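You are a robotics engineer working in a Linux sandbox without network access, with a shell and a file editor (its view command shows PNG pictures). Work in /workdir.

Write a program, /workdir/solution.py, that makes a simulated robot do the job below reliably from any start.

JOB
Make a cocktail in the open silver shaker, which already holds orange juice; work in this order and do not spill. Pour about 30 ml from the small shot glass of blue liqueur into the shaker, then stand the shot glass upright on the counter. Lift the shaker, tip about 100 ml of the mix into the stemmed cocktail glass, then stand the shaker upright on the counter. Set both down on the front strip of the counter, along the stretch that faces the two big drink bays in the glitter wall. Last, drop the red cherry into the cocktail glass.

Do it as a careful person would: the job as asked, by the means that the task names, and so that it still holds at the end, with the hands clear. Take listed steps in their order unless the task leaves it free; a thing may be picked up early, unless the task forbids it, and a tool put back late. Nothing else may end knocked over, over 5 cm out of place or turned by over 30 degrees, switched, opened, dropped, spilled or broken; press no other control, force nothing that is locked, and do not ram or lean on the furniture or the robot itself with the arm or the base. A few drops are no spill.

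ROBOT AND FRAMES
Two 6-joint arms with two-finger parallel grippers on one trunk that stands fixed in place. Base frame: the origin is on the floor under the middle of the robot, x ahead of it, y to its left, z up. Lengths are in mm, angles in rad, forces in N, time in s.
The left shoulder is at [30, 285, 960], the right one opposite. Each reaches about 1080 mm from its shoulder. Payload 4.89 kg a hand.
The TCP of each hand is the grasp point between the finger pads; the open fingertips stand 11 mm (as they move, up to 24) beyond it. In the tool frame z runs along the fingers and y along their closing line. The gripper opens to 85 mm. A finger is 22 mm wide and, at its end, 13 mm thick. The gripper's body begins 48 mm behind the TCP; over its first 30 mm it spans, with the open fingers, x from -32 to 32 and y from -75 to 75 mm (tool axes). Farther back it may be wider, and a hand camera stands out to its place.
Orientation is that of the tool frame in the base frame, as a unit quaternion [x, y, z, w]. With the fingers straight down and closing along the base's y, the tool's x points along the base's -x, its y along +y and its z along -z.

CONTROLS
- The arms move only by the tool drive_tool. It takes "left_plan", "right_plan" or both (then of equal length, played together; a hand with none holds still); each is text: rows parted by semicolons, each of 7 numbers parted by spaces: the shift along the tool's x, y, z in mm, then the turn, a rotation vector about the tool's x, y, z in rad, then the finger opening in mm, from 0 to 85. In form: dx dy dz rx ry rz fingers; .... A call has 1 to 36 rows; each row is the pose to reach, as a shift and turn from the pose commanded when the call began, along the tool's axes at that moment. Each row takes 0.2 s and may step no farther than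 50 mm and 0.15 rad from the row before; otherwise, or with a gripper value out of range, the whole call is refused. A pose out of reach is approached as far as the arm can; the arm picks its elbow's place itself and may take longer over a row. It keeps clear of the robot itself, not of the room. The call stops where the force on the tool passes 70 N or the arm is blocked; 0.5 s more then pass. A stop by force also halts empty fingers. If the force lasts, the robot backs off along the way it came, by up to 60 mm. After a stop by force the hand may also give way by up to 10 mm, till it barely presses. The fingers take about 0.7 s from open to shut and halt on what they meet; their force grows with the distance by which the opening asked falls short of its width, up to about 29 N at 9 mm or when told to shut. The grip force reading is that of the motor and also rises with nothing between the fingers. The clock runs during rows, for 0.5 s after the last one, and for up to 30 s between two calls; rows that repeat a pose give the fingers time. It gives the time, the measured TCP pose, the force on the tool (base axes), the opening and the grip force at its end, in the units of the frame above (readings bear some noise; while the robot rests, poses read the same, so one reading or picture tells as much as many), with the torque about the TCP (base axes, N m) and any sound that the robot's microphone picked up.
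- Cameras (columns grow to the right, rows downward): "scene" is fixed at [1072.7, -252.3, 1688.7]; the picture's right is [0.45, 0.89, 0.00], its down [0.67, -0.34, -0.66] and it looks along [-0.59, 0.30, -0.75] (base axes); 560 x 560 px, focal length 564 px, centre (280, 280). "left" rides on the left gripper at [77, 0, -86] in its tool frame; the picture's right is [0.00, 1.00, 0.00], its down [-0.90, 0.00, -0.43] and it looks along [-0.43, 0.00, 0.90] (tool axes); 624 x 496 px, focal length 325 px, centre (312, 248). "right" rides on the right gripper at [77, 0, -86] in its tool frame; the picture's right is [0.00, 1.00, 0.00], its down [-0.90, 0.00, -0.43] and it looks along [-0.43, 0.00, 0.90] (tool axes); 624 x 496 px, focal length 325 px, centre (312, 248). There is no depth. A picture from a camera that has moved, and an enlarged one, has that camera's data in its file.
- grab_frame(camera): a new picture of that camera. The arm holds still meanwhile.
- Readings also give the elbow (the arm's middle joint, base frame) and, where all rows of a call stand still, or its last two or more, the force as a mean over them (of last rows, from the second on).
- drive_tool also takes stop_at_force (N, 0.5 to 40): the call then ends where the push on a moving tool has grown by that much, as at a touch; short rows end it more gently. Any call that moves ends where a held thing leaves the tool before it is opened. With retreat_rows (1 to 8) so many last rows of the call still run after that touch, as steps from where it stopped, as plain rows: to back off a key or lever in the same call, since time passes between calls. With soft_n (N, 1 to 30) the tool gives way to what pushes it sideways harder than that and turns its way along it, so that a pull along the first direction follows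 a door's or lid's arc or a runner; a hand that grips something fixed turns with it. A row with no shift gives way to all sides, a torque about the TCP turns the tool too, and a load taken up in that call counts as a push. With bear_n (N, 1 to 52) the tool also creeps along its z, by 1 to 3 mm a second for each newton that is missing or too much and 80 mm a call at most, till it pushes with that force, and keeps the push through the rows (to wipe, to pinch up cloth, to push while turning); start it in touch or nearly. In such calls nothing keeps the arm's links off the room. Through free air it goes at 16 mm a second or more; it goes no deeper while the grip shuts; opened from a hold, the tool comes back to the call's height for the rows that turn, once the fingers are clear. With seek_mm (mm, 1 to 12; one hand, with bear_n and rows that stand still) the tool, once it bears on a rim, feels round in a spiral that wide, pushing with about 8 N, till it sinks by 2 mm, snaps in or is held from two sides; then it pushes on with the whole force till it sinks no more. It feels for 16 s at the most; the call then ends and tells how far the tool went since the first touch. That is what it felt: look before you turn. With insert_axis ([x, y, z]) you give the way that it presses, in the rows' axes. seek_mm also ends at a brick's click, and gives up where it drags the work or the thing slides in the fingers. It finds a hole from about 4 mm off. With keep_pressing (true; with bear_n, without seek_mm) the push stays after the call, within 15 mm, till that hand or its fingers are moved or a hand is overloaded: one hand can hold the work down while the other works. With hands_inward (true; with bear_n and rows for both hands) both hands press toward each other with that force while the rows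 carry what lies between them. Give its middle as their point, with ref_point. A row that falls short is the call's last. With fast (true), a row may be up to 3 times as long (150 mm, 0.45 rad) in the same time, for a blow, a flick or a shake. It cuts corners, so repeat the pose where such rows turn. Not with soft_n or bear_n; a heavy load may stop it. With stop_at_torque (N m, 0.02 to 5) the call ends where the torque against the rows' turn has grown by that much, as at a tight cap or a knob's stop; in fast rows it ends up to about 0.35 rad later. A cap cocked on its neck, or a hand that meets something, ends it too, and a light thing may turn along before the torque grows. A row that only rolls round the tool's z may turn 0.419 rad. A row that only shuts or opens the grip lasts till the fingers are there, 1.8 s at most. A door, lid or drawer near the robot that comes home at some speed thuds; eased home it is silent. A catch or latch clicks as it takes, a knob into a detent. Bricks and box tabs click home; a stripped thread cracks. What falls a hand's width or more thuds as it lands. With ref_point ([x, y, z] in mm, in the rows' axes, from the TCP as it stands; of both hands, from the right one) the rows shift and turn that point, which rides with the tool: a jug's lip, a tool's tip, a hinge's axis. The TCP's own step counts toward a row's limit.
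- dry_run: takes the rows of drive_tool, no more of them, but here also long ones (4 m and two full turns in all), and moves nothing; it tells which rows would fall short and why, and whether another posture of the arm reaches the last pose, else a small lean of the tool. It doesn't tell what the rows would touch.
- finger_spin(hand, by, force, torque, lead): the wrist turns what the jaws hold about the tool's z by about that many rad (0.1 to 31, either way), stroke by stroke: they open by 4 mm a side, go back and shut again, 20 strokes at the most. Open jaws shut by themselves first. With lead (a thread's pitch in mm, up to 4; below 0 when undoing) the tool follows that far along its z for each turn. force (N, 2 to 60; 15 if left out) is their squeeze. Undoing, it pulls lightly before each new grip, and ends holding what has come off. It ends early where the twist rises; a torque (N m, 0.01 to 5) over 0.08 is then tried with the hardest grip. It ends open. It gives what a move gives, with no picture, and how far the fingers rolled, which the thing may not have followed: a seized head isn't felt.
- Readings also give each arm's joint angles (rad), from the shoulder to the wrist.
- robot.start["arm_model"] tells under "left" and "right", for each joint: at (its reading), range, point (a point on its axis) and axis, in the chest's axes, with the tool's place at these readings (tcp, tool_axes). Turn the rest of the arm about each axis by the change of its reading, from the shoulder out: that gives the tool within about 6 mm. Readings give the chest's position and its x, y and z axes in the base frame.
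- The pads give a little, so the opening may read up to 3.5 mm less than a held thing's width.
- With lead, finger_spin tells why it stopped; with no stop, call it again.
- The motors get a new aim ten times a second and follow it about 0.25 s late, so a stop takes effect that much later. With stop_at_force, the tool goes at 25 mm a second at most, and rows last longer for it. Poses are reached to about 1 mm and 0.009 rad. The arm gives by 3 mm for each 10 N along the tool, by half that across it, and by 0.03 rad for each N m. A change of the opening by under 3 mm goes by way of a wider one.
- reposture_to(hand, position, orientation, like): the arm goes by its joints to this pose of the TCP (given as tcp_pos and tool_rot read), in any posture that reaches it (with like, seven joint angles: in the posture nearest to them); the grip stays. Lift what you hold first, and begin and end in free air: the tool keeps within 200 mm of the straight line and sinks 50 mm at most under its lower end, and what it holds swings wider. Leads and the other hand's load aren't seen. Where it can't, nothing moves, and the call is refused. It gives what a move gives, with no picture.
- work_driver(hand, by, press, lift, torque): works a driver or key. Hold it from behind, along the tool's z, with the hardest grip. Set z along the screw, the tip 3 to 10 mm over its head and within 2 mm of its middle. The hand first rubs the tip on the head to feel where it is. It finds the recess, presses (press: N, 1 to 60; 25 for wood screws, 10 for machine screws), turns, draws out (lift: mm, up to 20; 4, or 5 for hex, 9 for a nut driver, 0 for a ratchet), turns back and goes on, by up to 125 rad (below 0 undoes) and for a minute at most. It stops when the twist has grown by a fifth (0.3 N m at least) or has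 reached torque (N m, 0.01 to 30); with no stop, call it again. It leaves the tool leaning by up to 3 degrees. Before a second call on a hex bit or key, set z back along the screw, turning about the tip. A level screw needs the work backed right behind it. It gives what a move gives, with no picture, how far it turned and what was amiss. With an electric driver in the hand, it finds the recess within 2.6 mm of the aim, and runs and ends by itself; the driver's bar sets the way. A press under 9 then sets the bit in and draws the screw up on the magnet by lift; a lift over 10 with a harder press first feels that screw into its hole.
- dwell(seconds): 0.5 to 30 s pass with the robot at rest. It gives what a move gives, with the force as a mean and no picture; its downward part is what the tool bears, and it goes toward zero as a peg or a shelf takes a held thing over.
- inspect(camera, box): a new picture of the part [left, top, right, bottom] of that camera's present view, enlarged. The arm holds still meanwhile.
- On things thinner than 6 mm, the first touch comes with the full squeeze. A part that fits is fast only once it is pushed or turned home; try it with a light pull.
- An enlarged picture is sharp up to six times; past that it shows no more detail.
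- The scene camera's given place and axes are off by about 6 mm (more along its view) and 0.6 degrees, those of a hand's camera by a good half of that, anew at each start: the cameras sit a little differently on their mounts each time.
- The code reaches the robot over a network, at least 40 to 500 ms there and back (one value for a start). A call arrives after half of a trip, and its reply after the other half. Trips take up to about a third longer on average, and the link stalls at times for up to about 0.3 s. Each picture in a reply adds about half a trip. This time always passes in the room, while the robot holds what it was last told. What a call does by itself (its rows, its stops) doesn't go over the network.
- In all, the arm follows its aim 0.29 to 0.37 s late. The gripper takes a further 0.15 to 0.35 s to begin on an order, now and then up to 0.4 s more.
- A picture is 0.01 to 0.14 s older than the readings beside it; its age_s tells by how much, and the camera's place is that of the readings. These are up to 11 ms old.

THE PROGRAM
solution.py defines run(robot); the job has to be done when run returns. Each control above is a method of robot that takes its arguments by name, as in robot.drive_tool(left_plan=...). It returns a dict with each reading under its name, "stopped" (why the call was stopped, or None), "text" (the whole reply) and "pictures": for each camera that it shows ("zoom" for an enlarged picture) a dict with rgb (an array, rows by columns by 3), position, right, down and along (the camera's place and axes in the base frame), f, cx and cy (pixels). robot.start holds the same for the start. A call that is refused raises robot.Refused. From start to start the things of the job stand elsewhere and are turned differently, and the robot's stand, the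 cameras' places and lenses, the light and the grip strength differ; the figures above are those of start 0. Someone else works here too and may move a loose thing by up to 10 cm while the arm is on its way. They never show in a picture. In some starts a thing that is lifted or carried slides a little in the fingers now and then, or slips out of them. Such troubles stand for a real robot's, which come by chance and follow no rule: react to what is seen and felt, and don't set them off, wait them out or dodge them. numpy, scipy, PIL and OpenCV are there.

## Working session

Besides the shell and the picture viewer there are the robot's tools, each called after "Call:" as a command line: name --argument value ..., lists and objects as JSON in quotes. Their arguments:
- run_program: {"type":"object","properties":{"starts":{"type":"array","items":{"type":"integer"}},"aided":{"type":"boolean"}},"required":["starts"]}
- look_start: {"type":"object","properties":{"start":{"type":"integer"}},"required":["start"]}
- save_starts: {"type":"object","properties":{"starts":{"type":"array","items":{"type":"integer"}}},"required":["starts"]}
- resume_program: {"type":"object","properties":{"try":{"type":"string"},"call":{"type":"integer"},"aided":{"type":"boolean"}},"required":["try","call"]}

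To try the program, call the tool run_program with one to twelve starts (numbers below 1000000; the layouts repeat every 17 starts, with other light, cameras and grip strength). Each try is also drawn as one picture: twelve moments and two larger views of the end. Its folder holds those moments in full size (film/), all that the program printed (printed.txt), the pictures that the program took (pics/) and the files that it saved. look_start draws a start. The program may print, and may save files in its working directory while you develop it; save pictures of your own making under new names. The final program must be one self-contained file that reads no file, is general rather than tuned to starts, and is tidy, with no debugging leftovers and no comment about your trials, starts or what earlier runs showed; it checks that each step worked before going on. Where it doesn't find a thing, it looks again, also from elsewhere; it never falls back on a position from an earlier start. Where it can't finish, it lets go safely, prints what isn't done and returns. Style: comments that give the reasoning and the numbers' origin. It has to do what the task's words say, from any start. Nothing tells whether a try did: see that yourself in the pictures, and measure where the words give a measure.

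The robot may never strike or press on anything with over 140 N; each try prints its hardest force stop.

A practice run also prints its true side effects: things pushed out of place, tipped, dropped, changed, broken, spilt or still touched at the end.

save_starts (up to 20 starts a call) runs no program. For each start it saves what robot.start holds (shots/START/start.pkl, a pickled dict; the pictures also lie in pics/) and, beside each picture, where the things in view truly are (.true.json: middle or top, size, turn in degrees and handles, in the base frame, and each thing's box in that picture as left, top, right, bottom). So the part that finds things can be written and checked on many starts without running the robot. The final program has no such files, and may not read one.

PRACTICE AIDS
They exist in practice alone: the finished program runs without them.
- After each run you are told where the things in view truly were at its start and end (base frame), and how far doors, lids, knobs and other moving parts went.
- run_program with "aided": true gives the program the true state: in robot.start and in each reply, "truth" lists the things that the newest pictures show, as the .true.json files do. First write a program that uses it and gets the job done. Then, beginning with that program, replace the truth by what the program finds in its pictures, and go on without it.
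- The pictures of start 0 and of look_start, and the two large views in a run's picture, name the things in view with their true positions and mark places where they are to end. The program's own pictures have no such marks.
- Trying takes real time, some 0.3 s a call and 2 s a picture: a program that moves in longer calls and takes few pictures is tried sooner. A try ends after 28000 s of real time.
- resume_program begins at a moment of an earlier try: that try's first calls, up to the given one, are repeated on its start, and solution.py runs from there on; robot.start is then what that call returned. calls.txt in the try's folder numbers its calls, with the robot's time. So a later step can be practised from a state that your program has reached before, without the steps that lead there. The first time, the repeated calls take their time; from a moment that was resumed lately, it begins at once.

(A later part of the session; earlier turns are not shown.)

```bash
cd /workdir && cat dev/p1_head.py dev/p2_see.py
```

```text
"""Mix a cocktail: shot glass -> shaker -> stemmed glass, then the cherry.

Units are mm, rad, ml and N in the robot's base frame. The file has four parts:
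seeing (rims, colours, liquid levels), the robot's geometry, planning against
what was seen, and the job itself with a check after every step.
"""
import functools
import itertools
import math
from collections import namedtuple

import cv2
import numpy as np
from scipy import ndimage, optimize
from scipy.spatial.transform import Rotation

UP = np.array([0.0, 0.0, 1.0])
rad = math.radians

COUNTER = 820.0  # height of the bar's top over the floor

# Outer shape of the things, as radius over height; the last pair is the rim.
# Measured in rectified side views of each thing.
Shape = namedtuple("Shape", "z r")
SHAPES = {
    "shot glass": Shape((0, 60), (18.5, 24.7)),
    "shaker": Shape((0, 165), (31.5, 41.2)),
    "cocktail glass": Shape((0, 14, 35, 60, 115, 140), (36, 36, 22, 22, 51, 51)),  # a hull round the stem
    "cherry": Shape((0, 19), (10, 10)),
    "tumbler": Shape((0, 92), (36, 39.5)),
    "jigger": Shape((0, 88), (21, 22)),
}
SHOT, SHAKER, GLASS, CHERRY = "shot glass", "shaker", "cocktail glass", "cherry"
# Radius of the line that a rim draws in a picture: the middle of a glass wall,
# the very edge of a metal one.
RIM_LINE = {SHOT: 23.7, SHAKER: 40.8, GLASS: 50.2, "tumbler": 38.5, "jigger": 21.3}
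# The hollow of the two vessels that are poured from. The shot glass has a 14 mm base and
# a wall of 3 to 4 mm, sized so that a full shot is 40 ml, as its weight tells.
HOLLOW = {SHOT: Shape((14, 60), (15.7, 21.5)), SHAKER: Shape((2, 165), (30.7, 40.4))}
# The hollow of the cocktail glass: its outline less a wall of 2.5 mm, checked by weight too.
BOWL = Shape((83, 86, 96, 106, 116, 122, 128, 140), (0, 11.3, 25.3, 36.4, 43.8, 46.7, 48.5, 48.5))

SHOT_ML, DRINK_ML = 30.0, 100.0


class GiveUp(Exception):
    """A step cannot be done, or was seen to have failed for good."""


def height(kind):
    return SHAPES[kind].z[-1]


def radius(kind, z):
    return np.interp(z, *SHAPES[kind])


def at(xy, z):
    """The point z above the counter at xy."""
    return np.array([xy[0], xy[1], COUNTER + z])


def turn(vector):
    return Rotation.from_rotvec(vector).as_matrix()


def heading(angle):
    return np.array([math.cos(angle), math.sin(angle), 0.0])


def wrap(angle, middle=0.0):
    return (angle - middle + math.pi) % (2 * math.pi) - math.pi + middle


def upright_ml(hollow, level):
    """What an upright vessel holds when filled to this height."""
    z = np.linspace(hollow.z[0], max(level, hollow.z[0]), 200)
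    return float(np.mean(math.pi * np.interp(z, *hollow) ** 2) * (z[-1] - z[0])) / 1000


def kept_ml(kind, tilt):
    """What stays in a vessel tilted this far: all below the level of its lip."""
    hollow = HOLLOW[kind]
    z = np.linspace(hollow.z[0], hollow.z[-1], 300)
    r = np.interp(z, *hollow)
    chord = np.clip((hollow.r[-1] - (z[-1] - z) / math.tan(tilt)) / r, -1, 1)
    area = r * r * (np.arccos(chord) - chord * np.sqrt(1 - chord * chord))
    return float(np.mean(area) * (z[-1] - z[0])) / 1000


def tilt_keeping(kind, ml):
    """The tilt at which just this much stays in the vessel."""
    tilts = np.radians(np.arange(86.0, 1.0, -0.5))
    return float(np.interp(ml, [kept_ml(kind, t) for t in tilts], tilts))


# --------------------------------------------------------------------- seeing

class View:
    """One picture with its camera's pose."""

    def __init__(self, picture, shift=0.0):
        rgb = np.asarray(picture["rgb"], np.float32)
        # The brightest third of any picture is mostly the white counter: it gives the colour cast.
        white = np.median(rgb[rgb.mean(axis=2) >= np.percentile(rgb.mean(axis=2), 67)], axis=0) + 1
        self.rgb = rgb * np.clip(white.mean() / white, 0.75, 1.3)
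        self.position = np.asarray(picture["position"], float) + shift
        self.axes = np.array([picture[k] for k in ("right", "down", "along")], float)
        self.f = picture["f"]
        self.centre = np.array([picture["cx"], picture["cy"]], float)
        self.clear = np.ones(self.rgb.shape[:2], np.uint8)  # 0 where the hand is in the way
        self.grey = self.rgb.mean(axis=2)

    def project(self, points):
        d = (np.asarray(points, float) - self.position) @ self.axes.T
        return self.centre + self.f * d[..., :2] / np.maximum(d[..., 2:], 1.0)

    def on_level(self, pixel, z):
        """Where the ray through a pixel meets the level z above the counter."""
        ray = np.append((np.asarray(pixel) - self.centre) / self.f, 1.0) @ self.axes
        return self.position + ray * (COUNTER + z - self.position[2]) / ray[2]

    def across(self, kind, xy, was):
        """The part of a thing's seeming shift that lies across the line of sight. That part
        is sure, while along the line a slanting view errs by 5 to 10 mm."""
        ray, shift = at(xy, height(kind)) - self.position, np.append(xy - was, 0)
        return shift - ray * (shift @ ray) / (ray @ ray)

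    def sample(self, image, points):
        """The image's values at a 2-D array of points; pixel k spans k to k + 1."""
        uv = (self.project(points) - 0.5).astype(np.float32)
        return cv2.remap(image, uv[..., 0], uv[..., 1], cv2.INTER_LINEAR,
                         borderMode=cv2.BORDER_REPLICATE)

    def shows(self, points):
        uv = (self.project(points) - 0.5).astype(np.float32)
        return cv2.remap(self.clear, uv[..., 0], uv[..., 1], cv2.INTER_NEAREST) > 0

    def hide(self, points):
        """Mark the outline of these points as hidden."""
        points = points[(points - self.position) @ self.axes[2] > 5]
        if len(points) > 2:
            uv = np.clip(self.project(points), -20000, 20000).astype(np.int32)
            cv2.fillConvexPoly(self.clear, cv2.convexHull(uv), 0)


class Grid:
    """A patch of the counter, sampled evenly: rows run along x, columns along y."""

    def __init__(self, low, high, step):
        self.low, self.step = np.asarray(low, float), step
        self.x = np.arange(low[0], high[0], step)
        self.y = np.arange(low[1], high[1], step)

    def points(self, z):
        x, y = np.meshgrid(self.x, self.y, indexing="ij")
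        return np.stack([x, y, np.full_like(x, COUNTER + z)], axis=-1)

    def place(self, index):
        return self.low + self.step * np.asarray(index, float)


def mount_error(views, position, rot):
    """Offset of a hand camera from its given place, in the tool's axes.

    The open pads, 115 mm from the lens, move by 3 px for each mm of offset.
    Their outline is fitted to the brightest value of each pixel over several
    pictures, in which the dark pads stand against the white counter. The
    views are those of one hand; position and rot belong to the first.
    """
    view = views[0]
    image = np.log(np.max([v.grey for v in views], axis=0) + 20)
    t = np.linspace(0, 1, 14)[:, None]
    # Edges of the 22 x 37.5 mm pad, each with the way out of it.
    edges = [((10.0, 44.0, 10.0), (10.0, 49.0, 10.0), (0.5, 0, 0.87)),
             ((6.0, 42.5, 11.0), (-6.0, 42.5, 11.0), (0, -1, 0)),
             ((-11.0, 42.5, 4.0), (-11.0, 42.5, -23.0), (-0.5, -0.87, 0))]
    edge = np.vstack([np.add(a, t * np.subtract(b, a)) for a, b, _ in edges])
    out = np.repeat([o for _, _, o in edges], len(t), axis=0)
    edge, out = (np.vstack([a, a * [1, -1, 1]]) for a in (edge, out))

    def contrast(shifts, reach, smooth):
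        outer, inner = (view.sample(smooth, position + (edge + s * out - shifts[:, None]) @ rot.T)
                        for s in (reach, -reach))
        return np.clip(outer - inner, -0.5, 1.2).mean(axis=1)

    best = np.zeros(3)
    for span, reach, blur in ((8.0, 1.2, 2.0), (2.0, 0.6, 1.0), (0.6, 0.5, 1.0)):
        line = np.linspace(-span, span, 15)  # the error is largest along the view
        shifts = best + np.stack(np.meshgrid(line, line, 1.6 * line), axis=-1).reshape(-1, 3)
        score = contrast(shifts, reach, cv2.GaussianBlur(image, (0, 0), blur))
        best = shifts[score.argmax()]
    return best if score.max() > 0.25 else np.zeros(3)


def rim_scores(views, kind, grid):
    """How well a rim of this kind fits at each place of the grid, 0 to 1.

    Each picture is laid on the level of the rim, where the rim is a circle of
    known size. The score is the share of that circle along which an edge runs,
    of either sign and however faint, so glass counts as much as steel. Only a
    rim at the right height falls on one place in all the views.
    """
    r = RIM_LINE[kind]
    n = int((r + 4) / grid.step) + 2
    pad = n * grid.step
    wide = Grid(grid.low - pad, (grid.x[-1] + pad + 1, grid.y[-1] + pad + 1), grid.step)
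    points = wide.points(height(kind))
    i, j = np.mgrid[-n:n + 1, -n:n + 1] * grid.step
    ring = np.exp(-0.5 * ((np.hypot(i, j) - r) / max(0.8, 0.7 * grid.step)) ** 2)
    ring = (ring / ring.sum()).astype(np.float32)
    angle = 2 * np.arctan2(j, i).astype(np.float32)
    along, across, seen = (np.zeros(points.shape[:2], np.float32) for _ in range(3))
    for view in views:
        # Smooth a picture that is finer than the grid, so thin lines are not skipped.
        fine = view.f * grid.step / np.linalg.norm(points.mean(axis=(0, 1)) - view.position)
        image = cv2.GaussianBlur(np.log(view.grey + 25), (0, 0), max(0.5, 0.45 * fine))
        flat = view.sample(image, points)
        shown = cv2.erode(view.shows(points).astype(np.uint8), np.ones((5, 5), np.uint8))
        gi, gj = (cv2.Sobel(flat, cv2.CV_32F, *k, scale=0.125 / grid.step) for k in ((0, 1), (1, 0)))
        a, b, power = (cv2.GaussianBlur(m, (0, 0), max(0.7, 0.6 / grid.step))
                       for m in (gi * gi - gj * gj, 2 * gi * gj, gi * gi + gj * gj))
        weight = shown / (power + 0.02 ** 2)  # grain and shadows stay under 2 % a mm
        along += a * weight
        across += b * weight
        seen += shown
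    fit = cv2.filter2D(along, -1, ring * np.cos(angle)) + cv2.filter2D(across, -1, ring * np.sin(angle))
    cover = cv2.filter2D(seen, -1, ring)
    # A place seen only in part, or by few of several views, counts for less.
    score = fit / (np.maximum(cover, 0.6) + (0.3 if len(views) > 1 else 0.0))
    return score[n:n + len(grid.x), n:n + len(grid.y)]


def peaks(score, grid, least, apart, most):
    """The best places of a score map, as (xy, score), between the grid's points."""
    score, found = score.copy(), []
    ii, jj = np.indices(score.shape)
    while len(found) < most and score.max() > least:
        i, j = np.unravel_index(score.argmax(), score.shape)
        distance = np.hypot(ii - i, jj - j) * grid.step
        weight = np.maximum(score - 0.88 * score[i, j], 0) * (distance < 4)
        found.append((grid.place(ndimage.center_of_mass(weight)), float(score[i, j])))
        score[distance < apart] = 0
    return found


def colour_mask(view, kind):
    """Pixels of the deep blue liqueur or the red cherry; ratios outlast a colour cast."""
    r, g, b = cv2.split(cv2.GaussianBlur(view.rgb, (0, 0), 0.7))
    if kind == SHOT:
        mask = b > 1.3 * np.maximum(r, g) + 4  # in the hand's shadow it is a dull navy
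    else:
        # The cherry is deep red only in its middle. Cork and wood have less blue than green.
        core, pale = (r > 2.3 * g + 12) & (r > 2.0 * b + 12), (r > 1.3 * np.maximum(g, b) + 4) & (g < 1.2 * b + 4)
        mask = ndimage.binary_propagation(core, mask=core | pale)
    return (mask & (view.clear > 0)).astype(np.uint8)


def blueness(rgb):
    return (rgb[..., 2] - rgb[..., :2].max(axis=-1)) / (rgb[..., 2] + 15)


def colour_spots(view, kind, z):
    """Patches of a thing's colour, as (xy on level z, width in mm, light share round it).

    A patch is measured by the largest circle within it, so a mirror image that hangs on does no harm.
    """
    mask = colour_mask(view, kind)
    mask = cv2.morphologyEx(mask, cv2.MORPH_CLOSE, np.ones((3 + 2 * int(view.f / 300),) * 2, np.uint8))
    light = view.grey > 0.4 * np.percentile(view.grey, 85)
    spots = []
    for border in cv2.findContours(mask, cv2.RETR_EXTERNAL, cv2.CHAIN_APPROX_NONE)[0]:
        if len(border) < 8:
            continue
        patch = cv2.fillPoly(np.zeros_like(mask), [cv2.convexHull(border) if kind == SHOT else border], 1)
        inside, outside = (cv2.distanceTransform(m, cv2.DIST_L2, 5) for m in (patch, 1 - patch))
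        row, column = ndimage.center_of_mass(np.maximum(inside - 0.75 * inside.max(), 0))
        point = view.on_level((column + 0.5, row + 0.5), z)
        depth, pixels = (point - view.position) @ view.axes[2], 2 * float(inside.max())
        around = (outside > 0.25 * pixels) & (outside < 0.7 * pixels) & (view.clear > 0)
        if depth > 0 and around.any():
            spots.append((point[:2], pixels * depth / view.f, float(light[around].mean())))
    return spots


def colour_places(views, kind, low, high, expected=None):
    """Where the views show the liqueur or the cherry within a box; what most of them show comes first."""
    # The size and the light counter round it rule out knobs, buttons and mirror images.
    # Right at the expected place the hand's shadow may darken the counter.
    z, widths, least = (36.0, (17, 60), 0.2) if kind == SHOT else (9.5, (13, 26), 0.35)
    places = np.array([xy for view in views for xy, width, light in colour_spots(view, kind, z)
                       if widths[0] < width < widths[1] and np.all(xy > low) and np.all(xy < high)
                       and (light > least or (expected is not None and np.linalg.norm(xy - expected) < 15))])
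    found = []
    while len(places):
        together = np.linalg.norm(places[:, None] - places, axis=2) < 18
        group = together[together.sum(axis=1).argmax()]
        found.append(np.median(places[group], axis=0))
        places = places[~group]
    return found


def find(views, kind, low, high, expected=None, others=()):
    """The place of one of the job's things within a box, or None.

    True rims score 0.5 to 0.85. Chance fits reach 0.5 in one view, but only 0.35 over
    six, so the more views there are, the less is asked. From a
    single place another rim, at another height, can look just like this one,
    so the others, given as (kind, xy), are blanked where they appear in its size.
    """
    if kind == CHERRY:
        places = colour_places(views, kind, low, high, expected)
        if expected is not None:
            places.sort(key=lambda xy: np.linalg.norm(xy - expected))
        return places[0] if places else None
    if kind != SHOT:
        grid = Grid(low, high, 1.0 if len(views) == 1 else 1.5)
        score, places = rim_scores(views, kind, grid), grid.points(0)[..., :2]
        for other, xy in others:
            if len(views) == 1:
                eye = views[0].position
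                scale = (eye[2] - COUNTER - height(kind)) / (eye[2] - COUNTER - height(other))
                if abs(scale * RIM_LINE[other] - RIM_LINE[kind]) > 0.25 * RIM_LINE[kind]:
                    continue
                xy = eye[:2] + scale * (xy - eye[:2])
            score[np.linalg.norm(places - xy, axis=2) < 22] = 0
        if expected is not None:
            score += 0.2 * np.clip(2 - np.linalg.norm(places - expected, axis=2) / 12, 0, 1)
        found = peaks(score, grid, np.interp(len(views), (1, 2, 6), (0.63, 0.55, 0.43)), 30, 1)
    elif len(views) == 1:
        found = [fit_standing(views[0], kind, xy) for xy in colour_places(views, kind, low, high)]
        found += [fit_standing(views[0], kind, expected)] if expected is not None else []
    else:
        grids = [Grid(xy - 24, xy + 24, 0.7) for xy in colour_places(views, kind, low, high)]
        found = [peak for grid in grids for peak in peaks(rim_scores(views, kind, grid), grid, 0.3, 30, 1)]
    xy, score = max(found, key=lambda peak: peak[1], default=(None, 0.0))
    return xy if score > 0.35 else None  # the blue has vouched for the shot glass already


def front_edge(views):
    """The x of the counter's front edge: where dark floor and doors give way to white."""
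    grid = Grid((380, -500), (800, 600), 2.0)
    points, edges = grid.points(0), []
    for view in views:
        flat, shown = view.sample(view.grey, points), view.shows(points)
        if shown.sum() < 1000:
            continue
        light = flat > 0.45 * np.percentile(flat[shown], 85)
        for j in range(0, len(grid.y), 5):
            for i in np.flatnonzero(light[1:, j] & ~light[:-1, j]) + 1:
                # 10 mm dark, then 50 mm light: a drawer's handle is far thinner.
                if i >= 5 and shown[i - 5:i + 25, j].all() and light[i:i + 25, j].all():
                    if not light[i - 5:i, j].any():
                        edges.append(grid.x[i])
                    break
    return float(np.median(edges)) if len(edges) > 20 else None


def bay_stretch(view):
    """The y from and to which the two big drink bays reach, or None.

    They are dark openings 640 mm wide and up to 530 mm over the counter, with
    a bright pillar of 130 mm between them and at either side. That pattern is
    sought along the wall, and at the wall's distance.
    """
    y = np.arange(-1400.0, 2000.0, 10.0)
    yy, zz = np.meshgrid(y, COUNTER + np.arange(130.0, 480.0, 10.0))
    offset = np.abs(np.arange(-820.0, 821.0, 10.0))
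    parts = [offset < 60, (offset > 715), (offset > 80) & (offset < 690), (offset > 590) & (offset < 700)]
    pattern = sum(sign * part / part.sum() for sign, part in zip((1, 1, -1, -1), parts)) / 2
    best = (0.0, None)
    for wall in np.arange(1700.0, 2700.0, 40.0):
        points = np.stack([np.full_like(yy, wall), yy, zz], axis=-1)
        band = np.log(view.sample(view.grey, points) + 10).mean(axis=0)
        whole = np.correlate(view.shows(points).mean(axis=0) > 0.7, np.ones(len(pattern)), "valid") == len(pattern)
        score = np.correlate(band, pattern, "valid") * whole
        best = max(best, (score.max(), y[score.argmax() + len(pattern) // 2]), key=lambda b: b[0])
    return (best[1] - 705, best[1] + 705) if best[0] > 0.8 else None


def low_clutter(views, grid):
    """Height of the flat things (spoon, coasters, control box) over the grid.

    A place is taken where every view that sees it shows something dark, coloured
    or sharp-edged; what a tall thing merely hides differs between the views.
    The height is a bound: steep from the outline inward, up to the 45 mm of
    the control box, the tallest of them.
    """
    points = grid.points(5)
    free, seen = (np.zeros(points.shape[:2], bool) for _ in range(2))
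    for view in views:
        flat, shown = view.sample(view.rgb, points), view.shows(points)
        if shown.sum() < 1000:
            continue
        flat = flat / np.percentile(flat[shown], 70, axis=0)
        grey = flat.mean(axis=2)
        tint = np.ptp(flat, axis=2) / (flat.max(axis=2) + 0.05)
        log = np.log(grey + 0.1)
        edge = cv2.morphologyEx(log, cv2.MORPH_CLOSE, np.ones((7, 7), np.uint8)) - log
        # Grey counts only beside black, as on the control box's side: else it is a shadow.
        black = ndimage.binary_opening(grey < 0.3, np.ones((7, 7)))
        taken = (grey < 0.3) | (tint > 0.25) | (edge > 0.25)
        taken |= (grey < 0.6) & ndimage.binary_dilation(black, iterations=int(30 / grid.step))
        taken = ndimage.binary_closing(taken, np.ones((5, 5)))
        free |= shown & ~ndimage.binary_dilation(taken)
        seen |= shown
    taken = ndimage.binary_fill_holes(seen & ~free)
    taken = ndimage.binary_opening(taken, np.ones((2, 2)))
    inward = (ndimage.distance_transform_edt(taken) - 1) * grid.step
    return np.where(taken, np.clip(2.5 * inward, 3, 45), 0.0), seen


def bowl_level(view, xy):
    """How high the drink stands in the cocktail glass, seen in over the near rim.

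    The far wall is followed upward along a fan of lines; the level is where
    the drink's yellow ends on most of them. None for an empty glass.
    """
    away = math.atan2(xy[1] - view.position[1], xy[0] - view.position[0])
    fan = np.array([heading(away + a) for a in np.radians(np.arange(-60, 61, 4))])
    z = np.arange(88.0, 139.0, 0.25)
    wall = at(xy, 0) + z[:, None, None] * UP + np.interp(z, *BOWL)[:, None, None] * fan
    r, g, b = np.moveaxis(view.sample(cv2.GaussianBlur(view.rgb, (0, 0), 1.0), wall), -1, 0)
    # The mix has next to no blue; the cork of a coaster behind it has half as much as red.
    yellow = np.clip(((np.minimum(r, g) - b) / (np.maximum(r, g) + 15) - 0.3) / 0.2, 0, 1)
    reach = 16  # rows: 4 mm below the level must be yellow, 4 mm above it not
    step = ndimage.correlate1d(yellow, np.r_[np.ones(reach), 0, -np.ones(reach)] / reach, axis=0)
    sure = step.max(axis=0) > 0.5
    return float(np.median(z[step.argmax(axis=0)][sure])) if sure.sum() >= 8 else None


def shot_level(view, foot, rot):
    """How high the liqueur stands in the upright shot glass, seen from its side, or None.

    The level is where the blue ends on the near wall. The surface may look blue too,
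    but its far edge curves the other way, so a wide fan of lines tells them apart.
    """
    toward = rot.T @ (view.position - foot)
    fan = np.array([heading(math.atan2(toward[1], toward[0]) + a) for a in np.radians(np.arange(-64, 65, 4))])
    z = np.arange(16.0, 60.0, 0.25)
    out = (radius(SHOT, z) - 2)[:, None, None] * fan
    slant = out @ rot[2] / rot[2, 2]  # the surface stays level where the glass leans
    rgb = view.sample(view.rgb, foot + (out + (z[:, None] - slant)[..., None] * UP) @ rot.T)
    blue = np.clip(blueness(rgb), 0, 1)
    below_less_above = np.r_[np.ones(6), 0, -np.ones(6)] / 6
    fade = ndimage.correlate1d(blue, below_less_above, axis=0)
    edge = np.abs(ndimage.correlate1d(np.log(rgb + 20), below_less_above, axis=0)).max(axis=2)
    score = (np.clip(fade, -0.3, 0.3) + np.minimum(edge, 0.4) * (np.roll(blue, 6, axis=0) > 0.15)).mean(axis=1)
    return float(z[score.argmax()]) if score.max() > 0.25 else None


def outline(kind, eye):
    """The lines that a vessel draws for an eye in its own frame, as points and directions,
    20 to a line: its two sides, the near rim, the far rim and the foot."""
    toward, far, top = math.atan2(eye[1], eye[0]), math.hypot(eye[0], eye[1]), height(kind)
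    flare, t = (radius(kind, top) - radius(kind, 0)) / top, np.linspace(-1, 1, 20)
    aside = math.acos(min((radius(kind, 0) + flare * eye[2]) / far, 0.9))
    inset = 0.8 if kind == SHOT else 0.3  # glass edges are rounded, so their lines lie a little inside
    lines = [[(z * UP + (radius(kind, z) - inset) * heading(a), flare * heading(a) + UP)
              for z in top * (0.5 + 0.45 * t)] for a in (toward - aside, toward + aside)]
    arcs = [(top - inset, radius(kind, top) - inset, toward + 0.9 * aside * t),
            (top - inset, RIM_LINE[kind], toward + math.pi + (1.2 if kind == SHOT else 1.8) * t),
            (inset, radius(kind, 0) - inset, toward + 0.8 * aside * t)]
    lines += [[(z * UP + r * heading(a), heading(a + math.pi / 2)) for a in angles] for z, r, angles in arcs]
    return np.array(lines).reshape(-1, 2, 3).transpose(1, 0, 2)


def lattice(*lines):
    return np.stack(np.meshgrid(*lines), axis=-1).reshape(-1, len(lines))


class OutlineFit:
    """Scores poses of a vessel near a given one by how its outline lies on a picture's edges.

    A move from the given pose is a shift along the vessel's x, y and z, and a turn
    about its x and y round a pivot.
    """

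    def __init__(self, view, kind, foot, rot, pivot):
        self.view, self.kind, self.foot, self.rot, self.pivot = view, kind, foot, rot, pivot
        points, self.ways = outline(kind, rot.T @ (view.position - foot))
        self.points = points + rot.T @ (foot - pivot)
        log = cv2.GaussianBlur(np.log(view.rgb + 25), (0, 0), 0.9)
        gu, gv = (cv2.Sobel(log, cv2.CV_32F, *k, scale=0.125) for k in ((1, 0), (0, 1)))
        tensor = np.dstack([m.mean(axis=2) for m in (gu * gu - gv * gv, 2 * gu * gv, gu * gu + gv * gv)])
        tensor = cv2.GaussianBlur(tensor, (0, 0), 1.0)
        sharp = tensor[..., :2] / (tensor[..., 2:] + 0.025 ** 2)
        self.edges = {blur: cv2.GaussianBlur(sharp, (0, 0), blur) for blur in (3.0, 1.5, 0.7)}
        self.blue = cv2.GaussianBlur(np.clip(5 * blueness(view.rgb) - 0.3, 0, 1), (0, 0), 1.5)

    def score(self, moves, blur):
        """0 to 1 for each move; it is high only if every line fits."""
        view = self.view
        axes = self.rot @ Rotation.from_rotvec(np.column_stack([moves[:, 3:], 0 * moves[:, 0]])).as_matrix()
        p, q = (self.pivot + moves[:, None, :3] @ self.rot.T + a @ axes.transpose(0, 2, 1)
                for a in (self.points, self.points + self.ways))
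        du, dv = np.moveaxis(view.project(q) - view.project(p), -1, 0)
        a, b = np.moveaxis(view.sample(self.edges[blur], p), -1, 0)
        shown = np.all((view.project(p) > 0) & (view.project(p) < view.grey.shape[::-1]), axis=-1)
        if self.kind == SHAKER:  # steel hides its far rim from an eye below it
            over = np.sum((view.position - p[:, 60]) * axes[:, :, 2], axis=1)
            shown[:, 60:80] &= over[:, None] > 0
        fit = shown * (a * (dv * dv - du * du) - 2 * b * du * dv) / (du * du + dv * dv + 1e-6)
        fit, shown = (m.reshape(len(moves), -1, 20).sum(axis=2) for m in (fit, shown))
        each = (fit + 0.35) / (shown + 1)  # a line out of sight counts as a fair fit
        if self.kind == SHOT:  # the glass is full of arcs, but the blue begins 14 mm over its foot
            above, below = (view.sample(self.blue, p[:, -20:] + z * axes[:, None, :, 2]) for z in (20, 8))
            each = np.column_stack([each, (above - below).mean(axis=1)])
        return np.exp(np.log(np.maximum(each, 0) + 0.1).mean(axis=1)) - 0.1

    def climb(self, move, steps):
        """(score, move) at the top next to a move, going by shrinking shares of these steps."""
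        near = lattice(*[(0, -step, step) if step else (0,) for step in steps])
        for size, blur in ((0.7, 3.0), (0.7, 1.5), (0.5, 1.5), (0.5, 1.5), (0.25, 0.7), (0.25, 0.7)):
            scores = self.score(move + size * near, blur)
            move = move + size * near[scores.argmax()]
        return float(scores.max()), move

    def pose(self, move):
        axes = self.rot @ turn(np.append(move[3:], 0))
        return self.pivot + self.rot @ move[:3] + axes @ self.rot.T @ (self.foot - self.pivot), axes


def fit_standing(view, kind, xy):
    """(xy, score) of a vessel that stands within 24 mm of xy."""
    fit, line = OutlineFit(view, kind, at(xy, 0), np.eye(3), at(xy, 0)), np.arange(-24.0, 25.0, 1.5)
    moves = lattice(line, line, [0], [0], [0])
    score, move = fit.climb(moves[fit.score(moves, 1.5).argmax()], (1, 1, 0, 0, 0))
    return xy + move[:2], score


def fit_held(view, kind, foot, rot, pivot, settled):
    """Where a held vessel is now, as (foot, axes), given where it was; None if it is not seen.

    Between the pads it can slide, and swing about the pivot, but hardly move along their
    closing line, its own y. Staying, sliding and sliding with a swing are tried in turn,
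    and each must fit clearly better than the simpler ones to be believed.

    A small shift and a small swing look alike. So staying allows for a shift only
    until the vessel's place in the hand is settled, and from then on for a swing.
    """
    fit = OutlineFit(view, kind, foot, rot, pivot)
    if settled:
        moves = lattice([0], [0], [0], [0], rad(1) * np.arange(-12, 13))
        scores = fit.score(moves, 1.5) - 0.003 * np.degrees(np.abs(moves[:, 4]))
        move = moves[scores.argmax()]
        found = [(fit.climb(move, (0.7, 0.6, 0.7, rad(1), 0))[0], move)]
    else:
        found = [fit.climb(np.zeros(5), (1.5, 0.6, 1.0, rad(1), 0))]
    for swings in ([0.0], rad(4) * np.arange(-7, 8)):
        tops = []
        for low in range(-36, 12, 6):
            moves = lattice(np.arange(-9, 10, 3), [0], (low, low + 2, low + 4), rad(3.5) * np.arange(-2, 3), swings)
            steps = (3, 1, 2, rad(3.5), rad(4) * (len(swings) > 1))
            tops.append(fit.climb(moves[fit.score(moves, 3.0).argmax()], steps))
        found.append(max(tops, key=lambda top: top[0]))
    score, move = max(((score - 0.1 * k, move) for k, (score, move) in enumerate(found)), key=lambda f: f[0])
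    return fit.pose(move) if score > 0.25 else None
```

```bash
cd /workdir && cat dev/p3_plan.py
```

```text
# ------------------------------------------------------- the robot's geometry

# The left arm of robot.start["arm_model"]; the right one is its mirror image.
SHOULDER = np.array([60.0, 420.0, 960.0])
UPPER_ARM, FOREARM, WRIST_OFFSET, WRIST, TOOL = 425.0, 392.0, 134.0, 100.0, 242.0
JOINT_LOW = np.array([-2.967, -1.658, 0.035, -1.152, -2.967, -3.054])
JOINT_HIGH = np.array([2.967, 1.955, 2.862, 4.765, 2.967, 3.054])
MIRROR = np.diag([1.0, -1.0, 1.0])
CAMERA, CAMERA_LEAN = np.array([77.0, 0.0, -86.0]), rad(25.5)
OPEN = 85.0

Pose = namedtuple("Pose", "p R")
# A held thing: the middle of its foot and its axes, in the tool's frame.
Load = namedtuple("Load", "kind offset rot")


def tool_rot(azimuth, pitch, flipped):
    """Fingers toward an azimuth and pitched down. In the wrist's flipped posture,
    which suits a level hand, the camera is on top; otherwise it is underneath."""
    z = math.cos(pitch) * heading(azimuth) - math.sin(pitch) * UP
    x = (math.sin(pitch) * heading(azimuth) + math.cos(pitch) * UP) * (1 if flipped else -1)
    return np.column_stack([x, np.cross(z, x), z])


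def shifted(pose, shift):
    return Pose(pose.p + shift, pose.R)


def solve_arm(side, flipped, pose):
    """Joint angles for a pose and balls (x, y, z, radius) round the links, or None."""
    mirror = np.eye(3) if side == "left" else MIRROR
    p, rot = mirror @ pose.p, mirror @ pose.R @ mirror
    wrist = p - TOOL * rot[:, 2]
    w = wrist - SHOULDER
    span = math.hypot(w[0], w[1])
    if span < WRIST_OFFSET + 50:
        return None
    pan = math.atan2(w[1], w[0]) + math.asin(WRIST_OFFSET / span)
    out, across = heading(pan), heading(pan + math.pi / 2)
    # In the arm's plane the wrist turns about y, x and z in turn.
    q = np.array([out, across, UP]) @ rot * [-1, 1, -1]
    a, b, c = math.atan2(q[0, 2], q[2, 2]), math.asin(np.clip(-q[1, 2], -1, 1)), math.atan2(q[1, 0], q[1, 1])
    if flipped:
        a, b, c = a + math.pi, -math.pi - b, c + math.pi
    u, v = w @ out - WRIST * math.cos(a), w[2] + WRIST * math.sin(a)
    cosine = (u * u + v * v - UPPER_ARM ** 2 - FOREARM ** 2) / (2 * UPPER_ARM * FOREARM)
    if abs(cosine) > 1:
        return None
    bend = math.acos(cosine)
    lift = math.atan2(u, v) - math.atan2(FOREARM * math.sin(bend), UPPER_ARM + FOREARM * math.cos(bend))
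    joints = np.array([-pan, lift, bend, wrap(lift + bend - a, 1.8), wrap(b + math.pi / 2), wrap(c)])
    elbow = SHOULDER + UPPER_ARM * (math.sin(lift) * out + math.cos(lift) * UP)
    end = SHOULDER + u * out + v * UP
    knee = end - WRIST_OFFSET * across
    inner = -WRIST_OFFSET * across
    balls = [(SHOULDER, 75), (SHOULDER + inner, 75), ((SHOULDER + elbow) / 2 + inner, 55),
             (elbow + inner, 70), (elbow, 70)]
    balls += [(elbow + t * (end - elbow), 45) for t in (0.25, 0.45, 0.65, 0.82)]
    balls += [(end, 56), ((end + knee) / 2, 48), (knee, 56), ((knee + wrist) / 2, 46), (wrist, 52),
              (p - 190 * rot[:, 2], 42), (p - 145 * rot[:, 2], 44)]
    return joints, np.array([[*(mirror @ centre), r] for centre, r in balls])


def joint_room(joints):
    """The least angle to a joint's end, a stretched elbow or a wrist in line."""
    return min((joints - JOINT_LOW).min(), (JOINT_HIGH - joints).min(),
               joints[2] - 0.2, abs(math.sin(joints[4])) - 0.25)


def fingertip(opening):
    """The fingers swing on arcs, so they reach farther beyond the TCP as they shut."""
    return float(np.interp(opening, (0, 20, 47, 71, 85), (24, 23.5, 20.5, 15.5, 11)))


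@functools.lru_cache(maxsize=None)
def hand_parts(opening):
    """Points on the boxes that bound the hand, in the tool's frame, the fingers first.

    Sizes are from the robot's description and from pictures of the hand; the
    knuckles stay 75 mm out however far the fingers shut.
    """
    gap, tip = opening / 2, fingertip(opening)
    side = [((-11, 11), (gap, gap + 13), (tip - 38, tip)),
            ((-14, 14), (gap, gap + 18), (tip - 50, tip - 32)),
            ((-19, 19), (gap - 6, gap + 32), (tip - 68, tip - 46)),
            ((-14, 14), (42, 75), (-95, -40))]
    boxes = [(x, (s * y[0], s * y[1]), z) for x, y, z in side for s in (1, -1)]
    boxes += [((-32, 32), (-42, 42), (-80, -48)), ((-38, 38), (-42, 42), (-130, -80)),
              ((-70, -38), (-24, 24), (-135, -80)), ((60, 98), (-16, 16), (-120, -78))]
    parts = []
    for k, box in enumerate(boxes):
        lines = [np.linspace(a, b, int(abs(b - a) / (13 if k < 2 else 22)) + 2) for a, b in box]
        parts.append(np.stack(np.meshgrid(*lines), axis=-1).reshape(-1, 3))
    return parts


@functools.lru_cache(maxsize=None)
def skin(kind):
    """Points on a thing's outside, in its own frame."""
    rings = np.linspace(0, height(kind), int(height(kind) / 16) + 2)
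    return np.array([z * UP + radius(kind, z) * heading(a)
                     for z in rings for a in np.linspace(0, 2 * math.pi, 16, endpoint=False)])


def load_points(load, pose):
    return pose.p + (load.offset + skin(load.kind) @ load.rot.T) @ pose.R.T


def holding_at(load, foot, rot):
    """The tool's pose that puts a held thing's foot and axes there."""
    tool = rot @ load.rot.T
    return Pose(foot - tool @ load.offset, tool)


def pour_pose(load, azimuth, side, lip, tilt):
    """The held vessel tilted toward azimuth + side, the low point of its rim at lip."""
    way = heading(azimuth + side)
    lean = turn(tilt * np.cross(UP, way))
    foot = lip - lean @ (height(load.kind) * UP + SHAPES[load.kind].r[-1] * way)
    return holding_at(load, foot, lean @ turn(azimuth * UP))


def between(a, b, other_way=False):
    """A straight move as (function of 0..1, length, angle); it swings about the
    vertical as far as it can, so what is held upright stays upright."""
    x, y, z, w = Rotation.from_matrix(b.R @ a.R.T).as_quat()
    swing = wrap(2 * math.atan2(z, w))
    if other_way:
        swing -= math.copysign(2 * math.pi, swing)
    rest = Rotation.from_matrix(turn(-swing * UP) @ b.R @ a.R.T).as_rotvec()
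    return (lambda t: Pose(a.p + t * (b.p - a.p), turn(t * swing * UP) @ turn(t * rest) @ a.R),
            float(np.linalg.norm(b.p - a.p)), math.hypot(swing, np.linalg.norm(rest)))


# ------------------------------------------------------------------- planning

# How an arm is set for a move: its posture, the fingers' opening, what it holds.
Setup = namedtuple("Setup", "side flipped opening load")
# A grasp: the poses on the way in, the last being the hold, and the first move with the thing.
Grasp = namedtuple("Grasp", "setup load way lift")
Pour = namedtuple("Pour", "azimuth side raised")

CEILING = 1560.0  # the bottles hang from about 1650 mm up
BLOCKED = -1000.0
TILT_CLEAR = rad(55)  # the shaker, about a quarter full, stays dry-lipped up to here
SHOT_TILT_MOST, SHAKER_TILT_MOST = rad(69), rad(85)


def park_pose(setup):
    """High up before the arm's own shoulder, clear of the counter and the other arm."""
    y = 430.0 if setup.side == "left" else -430.0
    if setup.load and setup.load.kind != CHERRY:
        return holding_at(setup.load, at((600, 0.8 * y), 210), np.eye(3))
    if setup.flipped:
        return Pose(np.array([520.0, 0.8 * y, 1150.0]), tool_rot(0, 0.55, True))
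    return Pose(np.array([450.0, y, 1210.0]), tool_rot(0, rad(90), False))


def arm_balls(setup, pose):
    """Balls round an arm with its hand and load, for the other arm to keep off."""
    hand = [(0, 0, -15, 58), (0, 40, -60, 48), (0, -40, -60, 48), (-25, 0, -105, 55), (75, 0, -100, 35)]
    hand = np.array(hand, float)
    if setup.load:
        z = np.linspace(0, height(setup.load.kind), 4)
        centres = setup.load.offset + np.outer(z, setup.load.rot[:, 2])
        hand = np.vstack([hand, np.column_stack([centres, radius(setup.load.kind, z) + 4])])
    hand[:, :3] = pose.p + hand[:, :3] @ pose.R.T
    solved = solve_arm(setup.side, setup.flipped, pose)
    return np.vstack([solved[1], hand]) if solved else hand


def ball_gap(a, b):
    return float((np.linalg.norm(a[:, None, :3] - b[:, :3], axis=2) - a[:, 3:] - b[:, 3]).min())


def bearing(side, xy):
    """The azimuth in which an arm points when its wrist is near xy."""
    sign = 1 if side == "left" else -1
    x, y = xy[0] - SHOULDER[0], sign * xy[1] - SHOULDER[1]
    return sign * (math.atan2(y, x) + math.asin(WRIST_OFFSET / math.hypot(x, y)))


def camera_pose(target, azimuth, elevation, distance, flipped):
    """The tool's pose whose camera has the target 14 degrees above its middle, clear of the fingers."""
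    lean = (CAMERA_LEAN - rad(14)) * (-1 if flipped else 1)
    rot = tool_rot(azimuth, elevation + lean, flipped)
    ray = math.cos(elevation) * heading(azimuth) - math.sin(elevation) * UP
    return Pose(target - distance * ray - rot @ CAMERA, rot)


class Bar:
    """What is known of the counter, and the plans that fit among the things on it."""

    def __init__(self, edge, bays):
        self.edge, self.bays = edge, bays
        self.low, self.high = np.array([edge - 10, -600.0]), np.array([edge + 500, 700.0])
        self.grid = Grid(self.low, self.high, 2.0)
        self.things = {}  # the job's things that stand on the counter: kind -> xy
        self.others = []  # (kind, xy) of the tumblers and the jigger
        self.flat = []  # (height, distance over the grid to what is flat and that high)
        self.seen = None  # which places of the grid some picture has shown
        self.failed = []  # holds that the hand could not get to

    def rims(self, but):
        """(kind, xy) of all that stands here and has a rim, but for one thing."""
        return [(kind, xy) for kind, xy in [*self.things.items(), *self.others] if kind not in (but, CHERRY)]

    def map_clutter(self, views):
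        grid = Grid(self.low, self.high, 1.5)
        self.others = [(kind, xy) for kind in ("tumbler", "jigger")
                       for xy, _ in peaks(rim_scores(views, kind, grid), grid, 0.42, 40, 5)
                       if all(np.linalg.norm(xy - place) > 25 for place in self.things.values())]
        heights, self.seen = low_clutter(views, self.grid)
        xy = self.grid.points(0)[..., :2]
        heights[xy[..., 0] < self.edge + 25] = 0
        for kind, place in self.things.items():  # these move, and have shapes of their own
            heights[np.linalg.norm(xy - place, axis=2) < (15 if kind == CHERRY else 45)] = 0
        self.flat = [(top, ndimage.distance_transform_edt(heights <= under) * self.grid.step)
                     for under, top in ((0, 6), (6, 16), (16, 30), (30, 45)) if (heights > under).any()]

    def gap_to_things(self, balls, skip=()):
        """The least distance from these balls to anything that stands on the counter."""
        balls = balls[balls[:, 2] - balls[:, 3] < COUNTER + height(SHAKER) + 45]
        if len(balls) == 0:
            return 45.0
        xy, z, r = balls[:, :2], balls[:, 2] - COUNTER, balls[:, 3]
        gap = 45.0
        for kind, place in [t for t in self.things.items() if t[0] not in skip] + self.others:
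            side = np.hypot(*(xy - place).T) - radius(kind, z)
            over = z - height(kind)
            apart = np.where((side > 0) & (over > 0), np.hypot(side, over), np.maximum(side, over))
            gap = min(gap, (apart - r).min())
        index = np.round((xy - self.low) / self.grid.step).astype(int)
        i, j = np.clip(index, 0, (len(self.grid.x) - 1, len(self.grid.y) - 1)).T
        for top, distance in self.flat:
            apart = np.where(distance[i, j] > 0, np.hypot(distance[i, j], np.maximum(z - top, 0)), z - top)
            gap = min(gap, (apart - r).min())
        return float(gap)

    def room(self, setup, poses, skip=(), rival=None):
        """The tightest clearance over some poses, up to 45 mm; BLOCKED if out of reach.

        Things named in skip are meant to be approached. rival is the other arm's balls.
        The fingers and the load may touch the counter; the rest of the arm may not.
        """
        solved = []
        for pose in poses:
            solved.append(solve_arm(setup.side, setup.flipped, pose))
            if solved[-1] is None or joint_room(solved[-1][0]) < 0.08:
                return BLOCKED
        parts = hand_parts(round(setup.opening))
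        hand, fingers = np.vstack(parts), len(parts[0]) + len(parts[1])
        gap = 45.0
        for pose, (joints, links) in zip(poses, solved):
            points = pose.p + hand @ pose.R.T
            if setup.load:
                points = np.vstack([load_points(setup.load, pose), points])
            balls = np.vstack([np.column_stack([points, np.zeros(len(points))]), links[5:]])
            body = balls[len(points) - len(hand) + fingers:]
            gap = min(gap, self.gap_to_things(balls, skip), (body[:, 2] - body[:, 3]).min() - COUNTER,
                      CEILING - (links[:, 2] + links[:, 3]).max(),
                      ball_gap(balls[:len(points):3], links[:10]) - 10,  # hand against its own arm
                      ball_gap(links[11:], links[:3]))
            if rival is not None:
                gap = min(gap, ball_gap(arm_balls(setup, pose), rival) - 25)
            if gap < -20:
                break
        return gap

    def merit(self, setup, poses, skip=(), rival=None, enough=20.0):
        """Clearance up to what is enough, with a little for being far from the joints' ends."""
        gap = self.room(setup, poses, skip, rival)
        if gap < -20:
            return BLOCKED
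        ease = min(joint_room(solve_arm(setup.side, setup.flipped, pose)[0]) for pose in poses)
        return min(gap, enough) + 10 * (min(ease, 0.5) - 0.5)

    def route(self, setup, start, goal, rival):
        """Straight legs from start to goal: direct, or over the things; None if there is none.

        The way keeps 20 mm from everything if it can, and near a tight end as much as that end has.
        Under a carried vessel 40 mm more stay free, since it may slide down in the fingers.
        """
        setups = [setup]
        if setup.load and setup.load.kind != CHERRY:
            sunk = setup.load._replace(offset=setup.load.offset - 40 * setup.load.rot[:, 2])
            setups.append(setup._replace(load=sunk))
        ends = [[(max(self.room(s, [pose], (), rival), -30), pose.p) for pose in (start, goal)] for s in setups]
        if ends[0][1][0] < min(self.room(setup, [goal]), 3):
            return None  # the other arm is there
        raised = [[shifted(pose, max(top - pose.p[2], 0) * UP) for pose in (start, goal)]
                  for top in (1010.0, 1070.0, 1130.0, 1200.0)]
        choices = [[start, goal]] + [[start, a, b, goal] for a, b in raised]
        # Far out the arm cannot rise much, so it may have to draw in or straighten the hand on the way up.
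        choices.append([start, shifted(start, 60 * UP), park_pose(setup), goal])
        for a, b in raised[:2]:
            choices.append([start, shifted(start, 50 * UP), Pose(a.p, goal.R), b, goal])
            choices.append([start, a, Pose(b.p, start.R), shifted(goal, 50 * UP), goal])

        def free(leg, margin, widening):
            move, length, angle = leg
            for pose in map(move, np.linspace(0, 1, int(max(length / 25, angle / 0.12)) + 2)[1:]):
                for s, both in zip(setups, ends):
                    need = min(margin, *(room - 2 + widening * np.linalg.norm(pose.p - p) for room, p in both))
                    if self.room(s, [pose], (), rival) < need:
                        return False
            return True

        for care, stops in itertools.product(((20, 0.15), (14, 0.0), (7, 0.0)), choices):
            legs = []
            for a, b in zip(stops, stops[1:]):
                leg = next((leg for leg in (between(a, b), between(a, b, True)) if free(leg, *care)), None)
                if leg is None:
                    break
                legs.append(leg)
            else:
                return [leg for leg in legs if leg[1] > 0.3 or leg[2] > 0.003]
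        return None

    def grasp(self, side, kind, azimuth, pitch, level):
        """The grasp of a thing with the TCP, or for the cherry the tips, at a level over the counter."""
        xy, flipped = self.things[kind], kind == SHAKER
        rot = tool_rot(azimuth, pitch, flipped)
        p, z = at(xy, level), rot[:, 2]
        if kind == CHERRY:  # the tips reach past its middle, their lowest corner 2.5 mm over the counter
            past = 7 + 4 * math.cos(pitch)
            p = p - (fingertip(19) - past) * z + (past * math.sin(pitch) + 11 * math.cos(pitch) - 7) * UP
        load = Load(kind, rot.T @ (at(xy, 0) - p), rot.T @ turn(azimuth * UP))
        # The hand stops twice on its way in: for a wide look, and where its tips are just clear.
        if kind == SHAKER:  # the camera must stay over the rim to judge how far off that is
            stops = [at(xy, 185) - 70 * heading(azimuth), at(xy, 135) - 58 * heading(azimuth)]
        else:
            stops = [p - 85 * z, p - (52 if kind == SHOT else 30) * z]
        # The cherry may lie under the cocktail glass's bowl, so it leaves the way the hand came.
        lift = -45 * z if kind == CHERRY else 40 * UP
        return Grasp(Setup(side, flipped, 48.0 if kind == CHERRY else OPEN, None), load,
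                     [Pose(stop, rot) for stop in (*stops, p)], lift)

    def grasp_merit(self, grasp, rival):
        look, near, hold = grasp.way
        poses = [hold, shifted(hold, (near.p - hold.p) / 2), near, look]
        poses += [shifted(hold, share * grasp.lift) for share in (1, 2.7)]
        merit = self.merit(grasp.setup, poses, (grasp.load.kind,), rival)
        alike = sum(length < 15 and angle < rad(25) for _, length, angle in (between(hold, f) for f in self.failed))
        # The hand's boxes are some mm too big, so an overlap may be tried, but it weighs threefold.
        return merit + 2 * min(merit, 0) - 10 * alike

    def pour_poses(self, load, pour, tilts):
        """The tool's poses at these tilts of a pour into the vessel that is next in line."""
        way, poses = heading(pour.azimuth + pour.side), []
        for tilt in tilts:
            degrees = math.degrees(tilt)
            if load.kind == SHOT:
                # A thin stream clings to the wall and leaves from the foot, and drops fly
                # 20 mm ahead. So both lip and foot are kept over the 81 mm mouth, the foot
                # 7 mm above it.
                ahead = np.interp(degrees, (0, 15, 25, 40, 47, 55), (14, 6, 8, 16, 17, 14))
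                over = 7 + height(SHOT) * math.cos(tilt) - 6.2 * math.sin(tilt)
                lip = at(self.things[SHAKER], height(SHAKER) + over)
            else:
                # The stream lands 12 mm ahead of the lip; the foot swings back before the lip sinks.
                # On this path the lower finger passes the rim by 12 mm, and upright it hangs
                # 20 mm to the side of the glass.
                ahead = np.interp(degrees, (0, 30, 55, 70, 80), (-62, -36, -24, -15, -10))
                over = np.interp(degrees, (0, 30, 55, 70, 80), (190, 120, 60, 31, 22))
                lip = at(self.things[GLASS], height(GLASS) + over)
            poses.append(pour_pose(load, pour.azimuth, pour.side, lip + ahead * way + pour.raised * UP, tilt))
        return poses

    def best_pour(self, setup, rival, near=None, rolls=(90, -90)):
        """(merit, Pour) for the vessel in the hand; near is the azimuth that the hand has now."""
        kind = setup.load.kind
        reach = bearing(setup.side, self.things[SHAKER if kind == SHOT else GLASS])
        if kind == SHOT:
            # Out between the fingers. Tipping a little aside leans the hand, for more reach.
            choices = [(Pour(reach + rad(a), rad(s), 0.0), 0.15 * abs(s))
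                       for s in (0, 20, -20, 35, -35) for a in range(-165, 180, 15)]
            tilts, enough = np.linspace(0, SHOT_TILT_MOST, 6), 12.0
        else:
            # A roll of the wrist, so that the lower finger bears the weight.
            choices = [(Pour(reach + rad(a), rad(s), up), 0.3 * up + 0.03 * abs(a))
                       for up in (0.0, 10.0, 20.0) for s in rolls for a in range(-50, 51, 10)]
            tilts, enough = np.radians((0, 15, 30, 42, 50, 56, 62, 70, 78, 85)), 12.0
        best = (BLOCKED, None)
        for pour, cost in choices:
            if near is not None:
                cost += abs(wrap(pour.azimuth - near))
            if enough - cost <= best[0]:
                continue
            poses = self.pour_poses(setup.load, pour, tilts)
            if kind == SHOT:  # the glass is meant to come within 7 mm, the hand is not
                poses.append(shifted(poses[0], 60 * UP))
            merit = self.merit(setup._replace(load=None) if kind == SHOT else setup, poses, (), rival, enough)
            best = max(best, (merit - cost, pour), key=lambda b: b[0])
        return best

    def best_drop(self, setup, rival):
        """(merit, pose) with the cherry just over the drink, 117 mm up, in the middle of the glass."""
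        best, xy = (BLOCKED, None), self.things[GLASS]
        for pitch in (90, 75, 60):
            for a in (0, 30, -30):
                rot = tool_rot(bearing(setup.side, xy) + rad(a), rad(pitch), False)
                middle = setup.load.offset + 9.5 * setup.load.rot[:, 2]
                pose = Pose(at(xy, 138) - rot @ middle, rot)
                merit = self.merit(setup, [pose, shifted(pose, 70 * UP)], (GLASS,), rival)
                best = max(best, (merit - 0.2 * (90 - pitch) - 0.02 * abs(a), pose), key=lambda b: b[0])
        return best

    def best_grasp(self, kind, rivals):
        """The grasp that leaves most room, of those from which the thing can also be used."""
        # The shaker is held just over its middle, so that the camera sees its rim; higher only
        # to pass over a neighbour. The shot glass is held steeply, so no finger is under its lip.
        styles = {SHOT: [(60, 33, 0), (52, 33, 3), (72, 33, 4)],
                  SHAKER: [(0, 92, 0), (6, 98, 3), (8, 112, 6)],
                  CHERRY: [(90 - lean, 9.5, lean / 4) for lean in (0, 12, 24, 36, 45)]}[kind]
        swings = range(-60, 61, 10) if kind == SHAKER else range(-150, 151, 15)
        best = (-35.0, None)
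        for side in ("right", "left") if kind == CHERRY else ("left", "right"):
            reach = bearing(side, self.things[kind])
            for pitch, level, cost in styles:
                if 20 - cost <= best[0] + 1:
                    continue
                grasps = [self.grasp(side, kind, reach + rad(a), rad(pitch), level) for a in swings]
                merit, grasp = max(((self.grasp_merit(g, rivals[side]) - 0.02 * abs(a), g)
                                    for g, a in zip(grasps, swings)), key=lambda b: b[0])
                if merit - cost <= best[0] + 1:
                    continue
                held = grasp.setup._replace(load=grasp.load, opening=2 * radius(kind, level))
                place = self.things.pop(kind)
                use = (self.best_drop(held, rivals[side])[0] - 20 if kind == CHERRY
                       else self.best_pour(held, rivals[side])[0] - 12)
                self.things[kind] = place
                best = max(best, (merit - cost + use, grasp), key=lambda b: b[0])
        return best[1]

    def on_strip(self, xy, margin=0.0):
        """Whether xy is on the front strip before the bays, which begins 30 mm in from the edge."""
        return (self.edge + 65 + margin <= xy[0] <= self.edge + 350 - margin
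                and self.bays[0] + 60 + margin <= xy[1] <= self.bays[1] - 60 - margin)

    def best_stand(self, setup, near, azimuth, rival):
        """The pose in which to stand the held vessel on a free spot of the strip."""
        kind, spots = setup.load.kind, []
        for x in self.edge + np.arange(100.0, 261.0, 20.0):
            for y in np.arange(-400.0, 601.0, 25.0):
                xy = np.array([x, y])
                i, j = np.round((xy - self.low) / self.grid.step).astype(int)
                if not (self.on_strip(xy, 30) and self.seen[i, j]):
                    continue
                free = self.gap_to_things(np.column_stack([at(xy, 0) + skin(kind), np.zeros(len(skin(kind)))]))
                # Leave the hands room at what is still to be used.
                later = [k for k in (SHAKER, GLASS, CHERRY) if k in self.things]
                crowd = sum(max(0, 230 - np.linalg.norm(xy - self.things[k])) for k in later)
                if free > 25:
                    spots.append((0.1 * crowd + 0.02 * np.linalg.norm(xy - near) - 0.3 * free, xy))
        best = (BLOCKED, None)
        for cost, xy in sorted(spots, key=lambda s: s[0]):
            if 20 - cost <= best[0] + 1:
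                break
            reach = bearing(setup.side, xy)
            for a in [azimuth] + [reach + rad(s) for s in (0, 35, -35, 70, -70, 110, -110)]:
                pose = holding_at(setup.load, at(xy, 0), turn(a * UP))
                merit = min(self.merit(setup, [pose, shifted(pose, 120 * UP)], (), rival),
                            self.merit(setup._replace(load=None, opening=OPEN),
                                       [pose, shifted(pose, -75 * pose.R[:, 2])], (), rival))
                if merit > 5:
                    best = max(best, (merit - cost - abs(wrap(a - azimuth)), pose), key=lambda b: b[0])
        return best[1]

    def best_watch(self, setup, pourer, pour):
        """(merit, pose) for the free hand, to see into the cocktail glass past the pouring arm."""
        poses = self.pour_poses(pourer.load, pour, np.radians((0, 30, 55, 70, 85)))
        rival = np.vstack([arm_balls(pourer, pose) for pose in poses])
        screen = np.vstack([arm_balls(pourer, pose) for pose in poses[2:]])
        xy = self.things[GLASS]
        target, reach = at(xy, height(GLASS)), bearing(setup.side, xy)
        rim = [target + 45 * heading(a) - 10 * UP for a in np.arange(12) * math.pi / 6]
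        best = (BLOCKED, None)
        for distance in (300, 370, 450, 550, 680):
            if -0.03 * (distance - 300) < best[0]:
                break
            for a in range(-90, 91, 15):
                pose = camera_pose(target, reach + rad(a), rad(32), distance, setup.flipped)
                merit = self.merit(setup, [pose], (), rival, 30.0) - 30
                if merit < -25:
                    continue
                lens = pose.p + pose.R @ CAMERA
                rays = [np.column_stack([np.linspace(lens, point, 20)[1:], np.zeros(19)]) for point in rim]
                hidden = sum(ball_gap(ray, screen) < 0 for ray in rays)
                merit -= 4 * hidden + 0.03 * (distance - 300) + 0.02 * abs(a)
                best = max(best, (merit, pose), key=lambda b: b[0])
        return best
```

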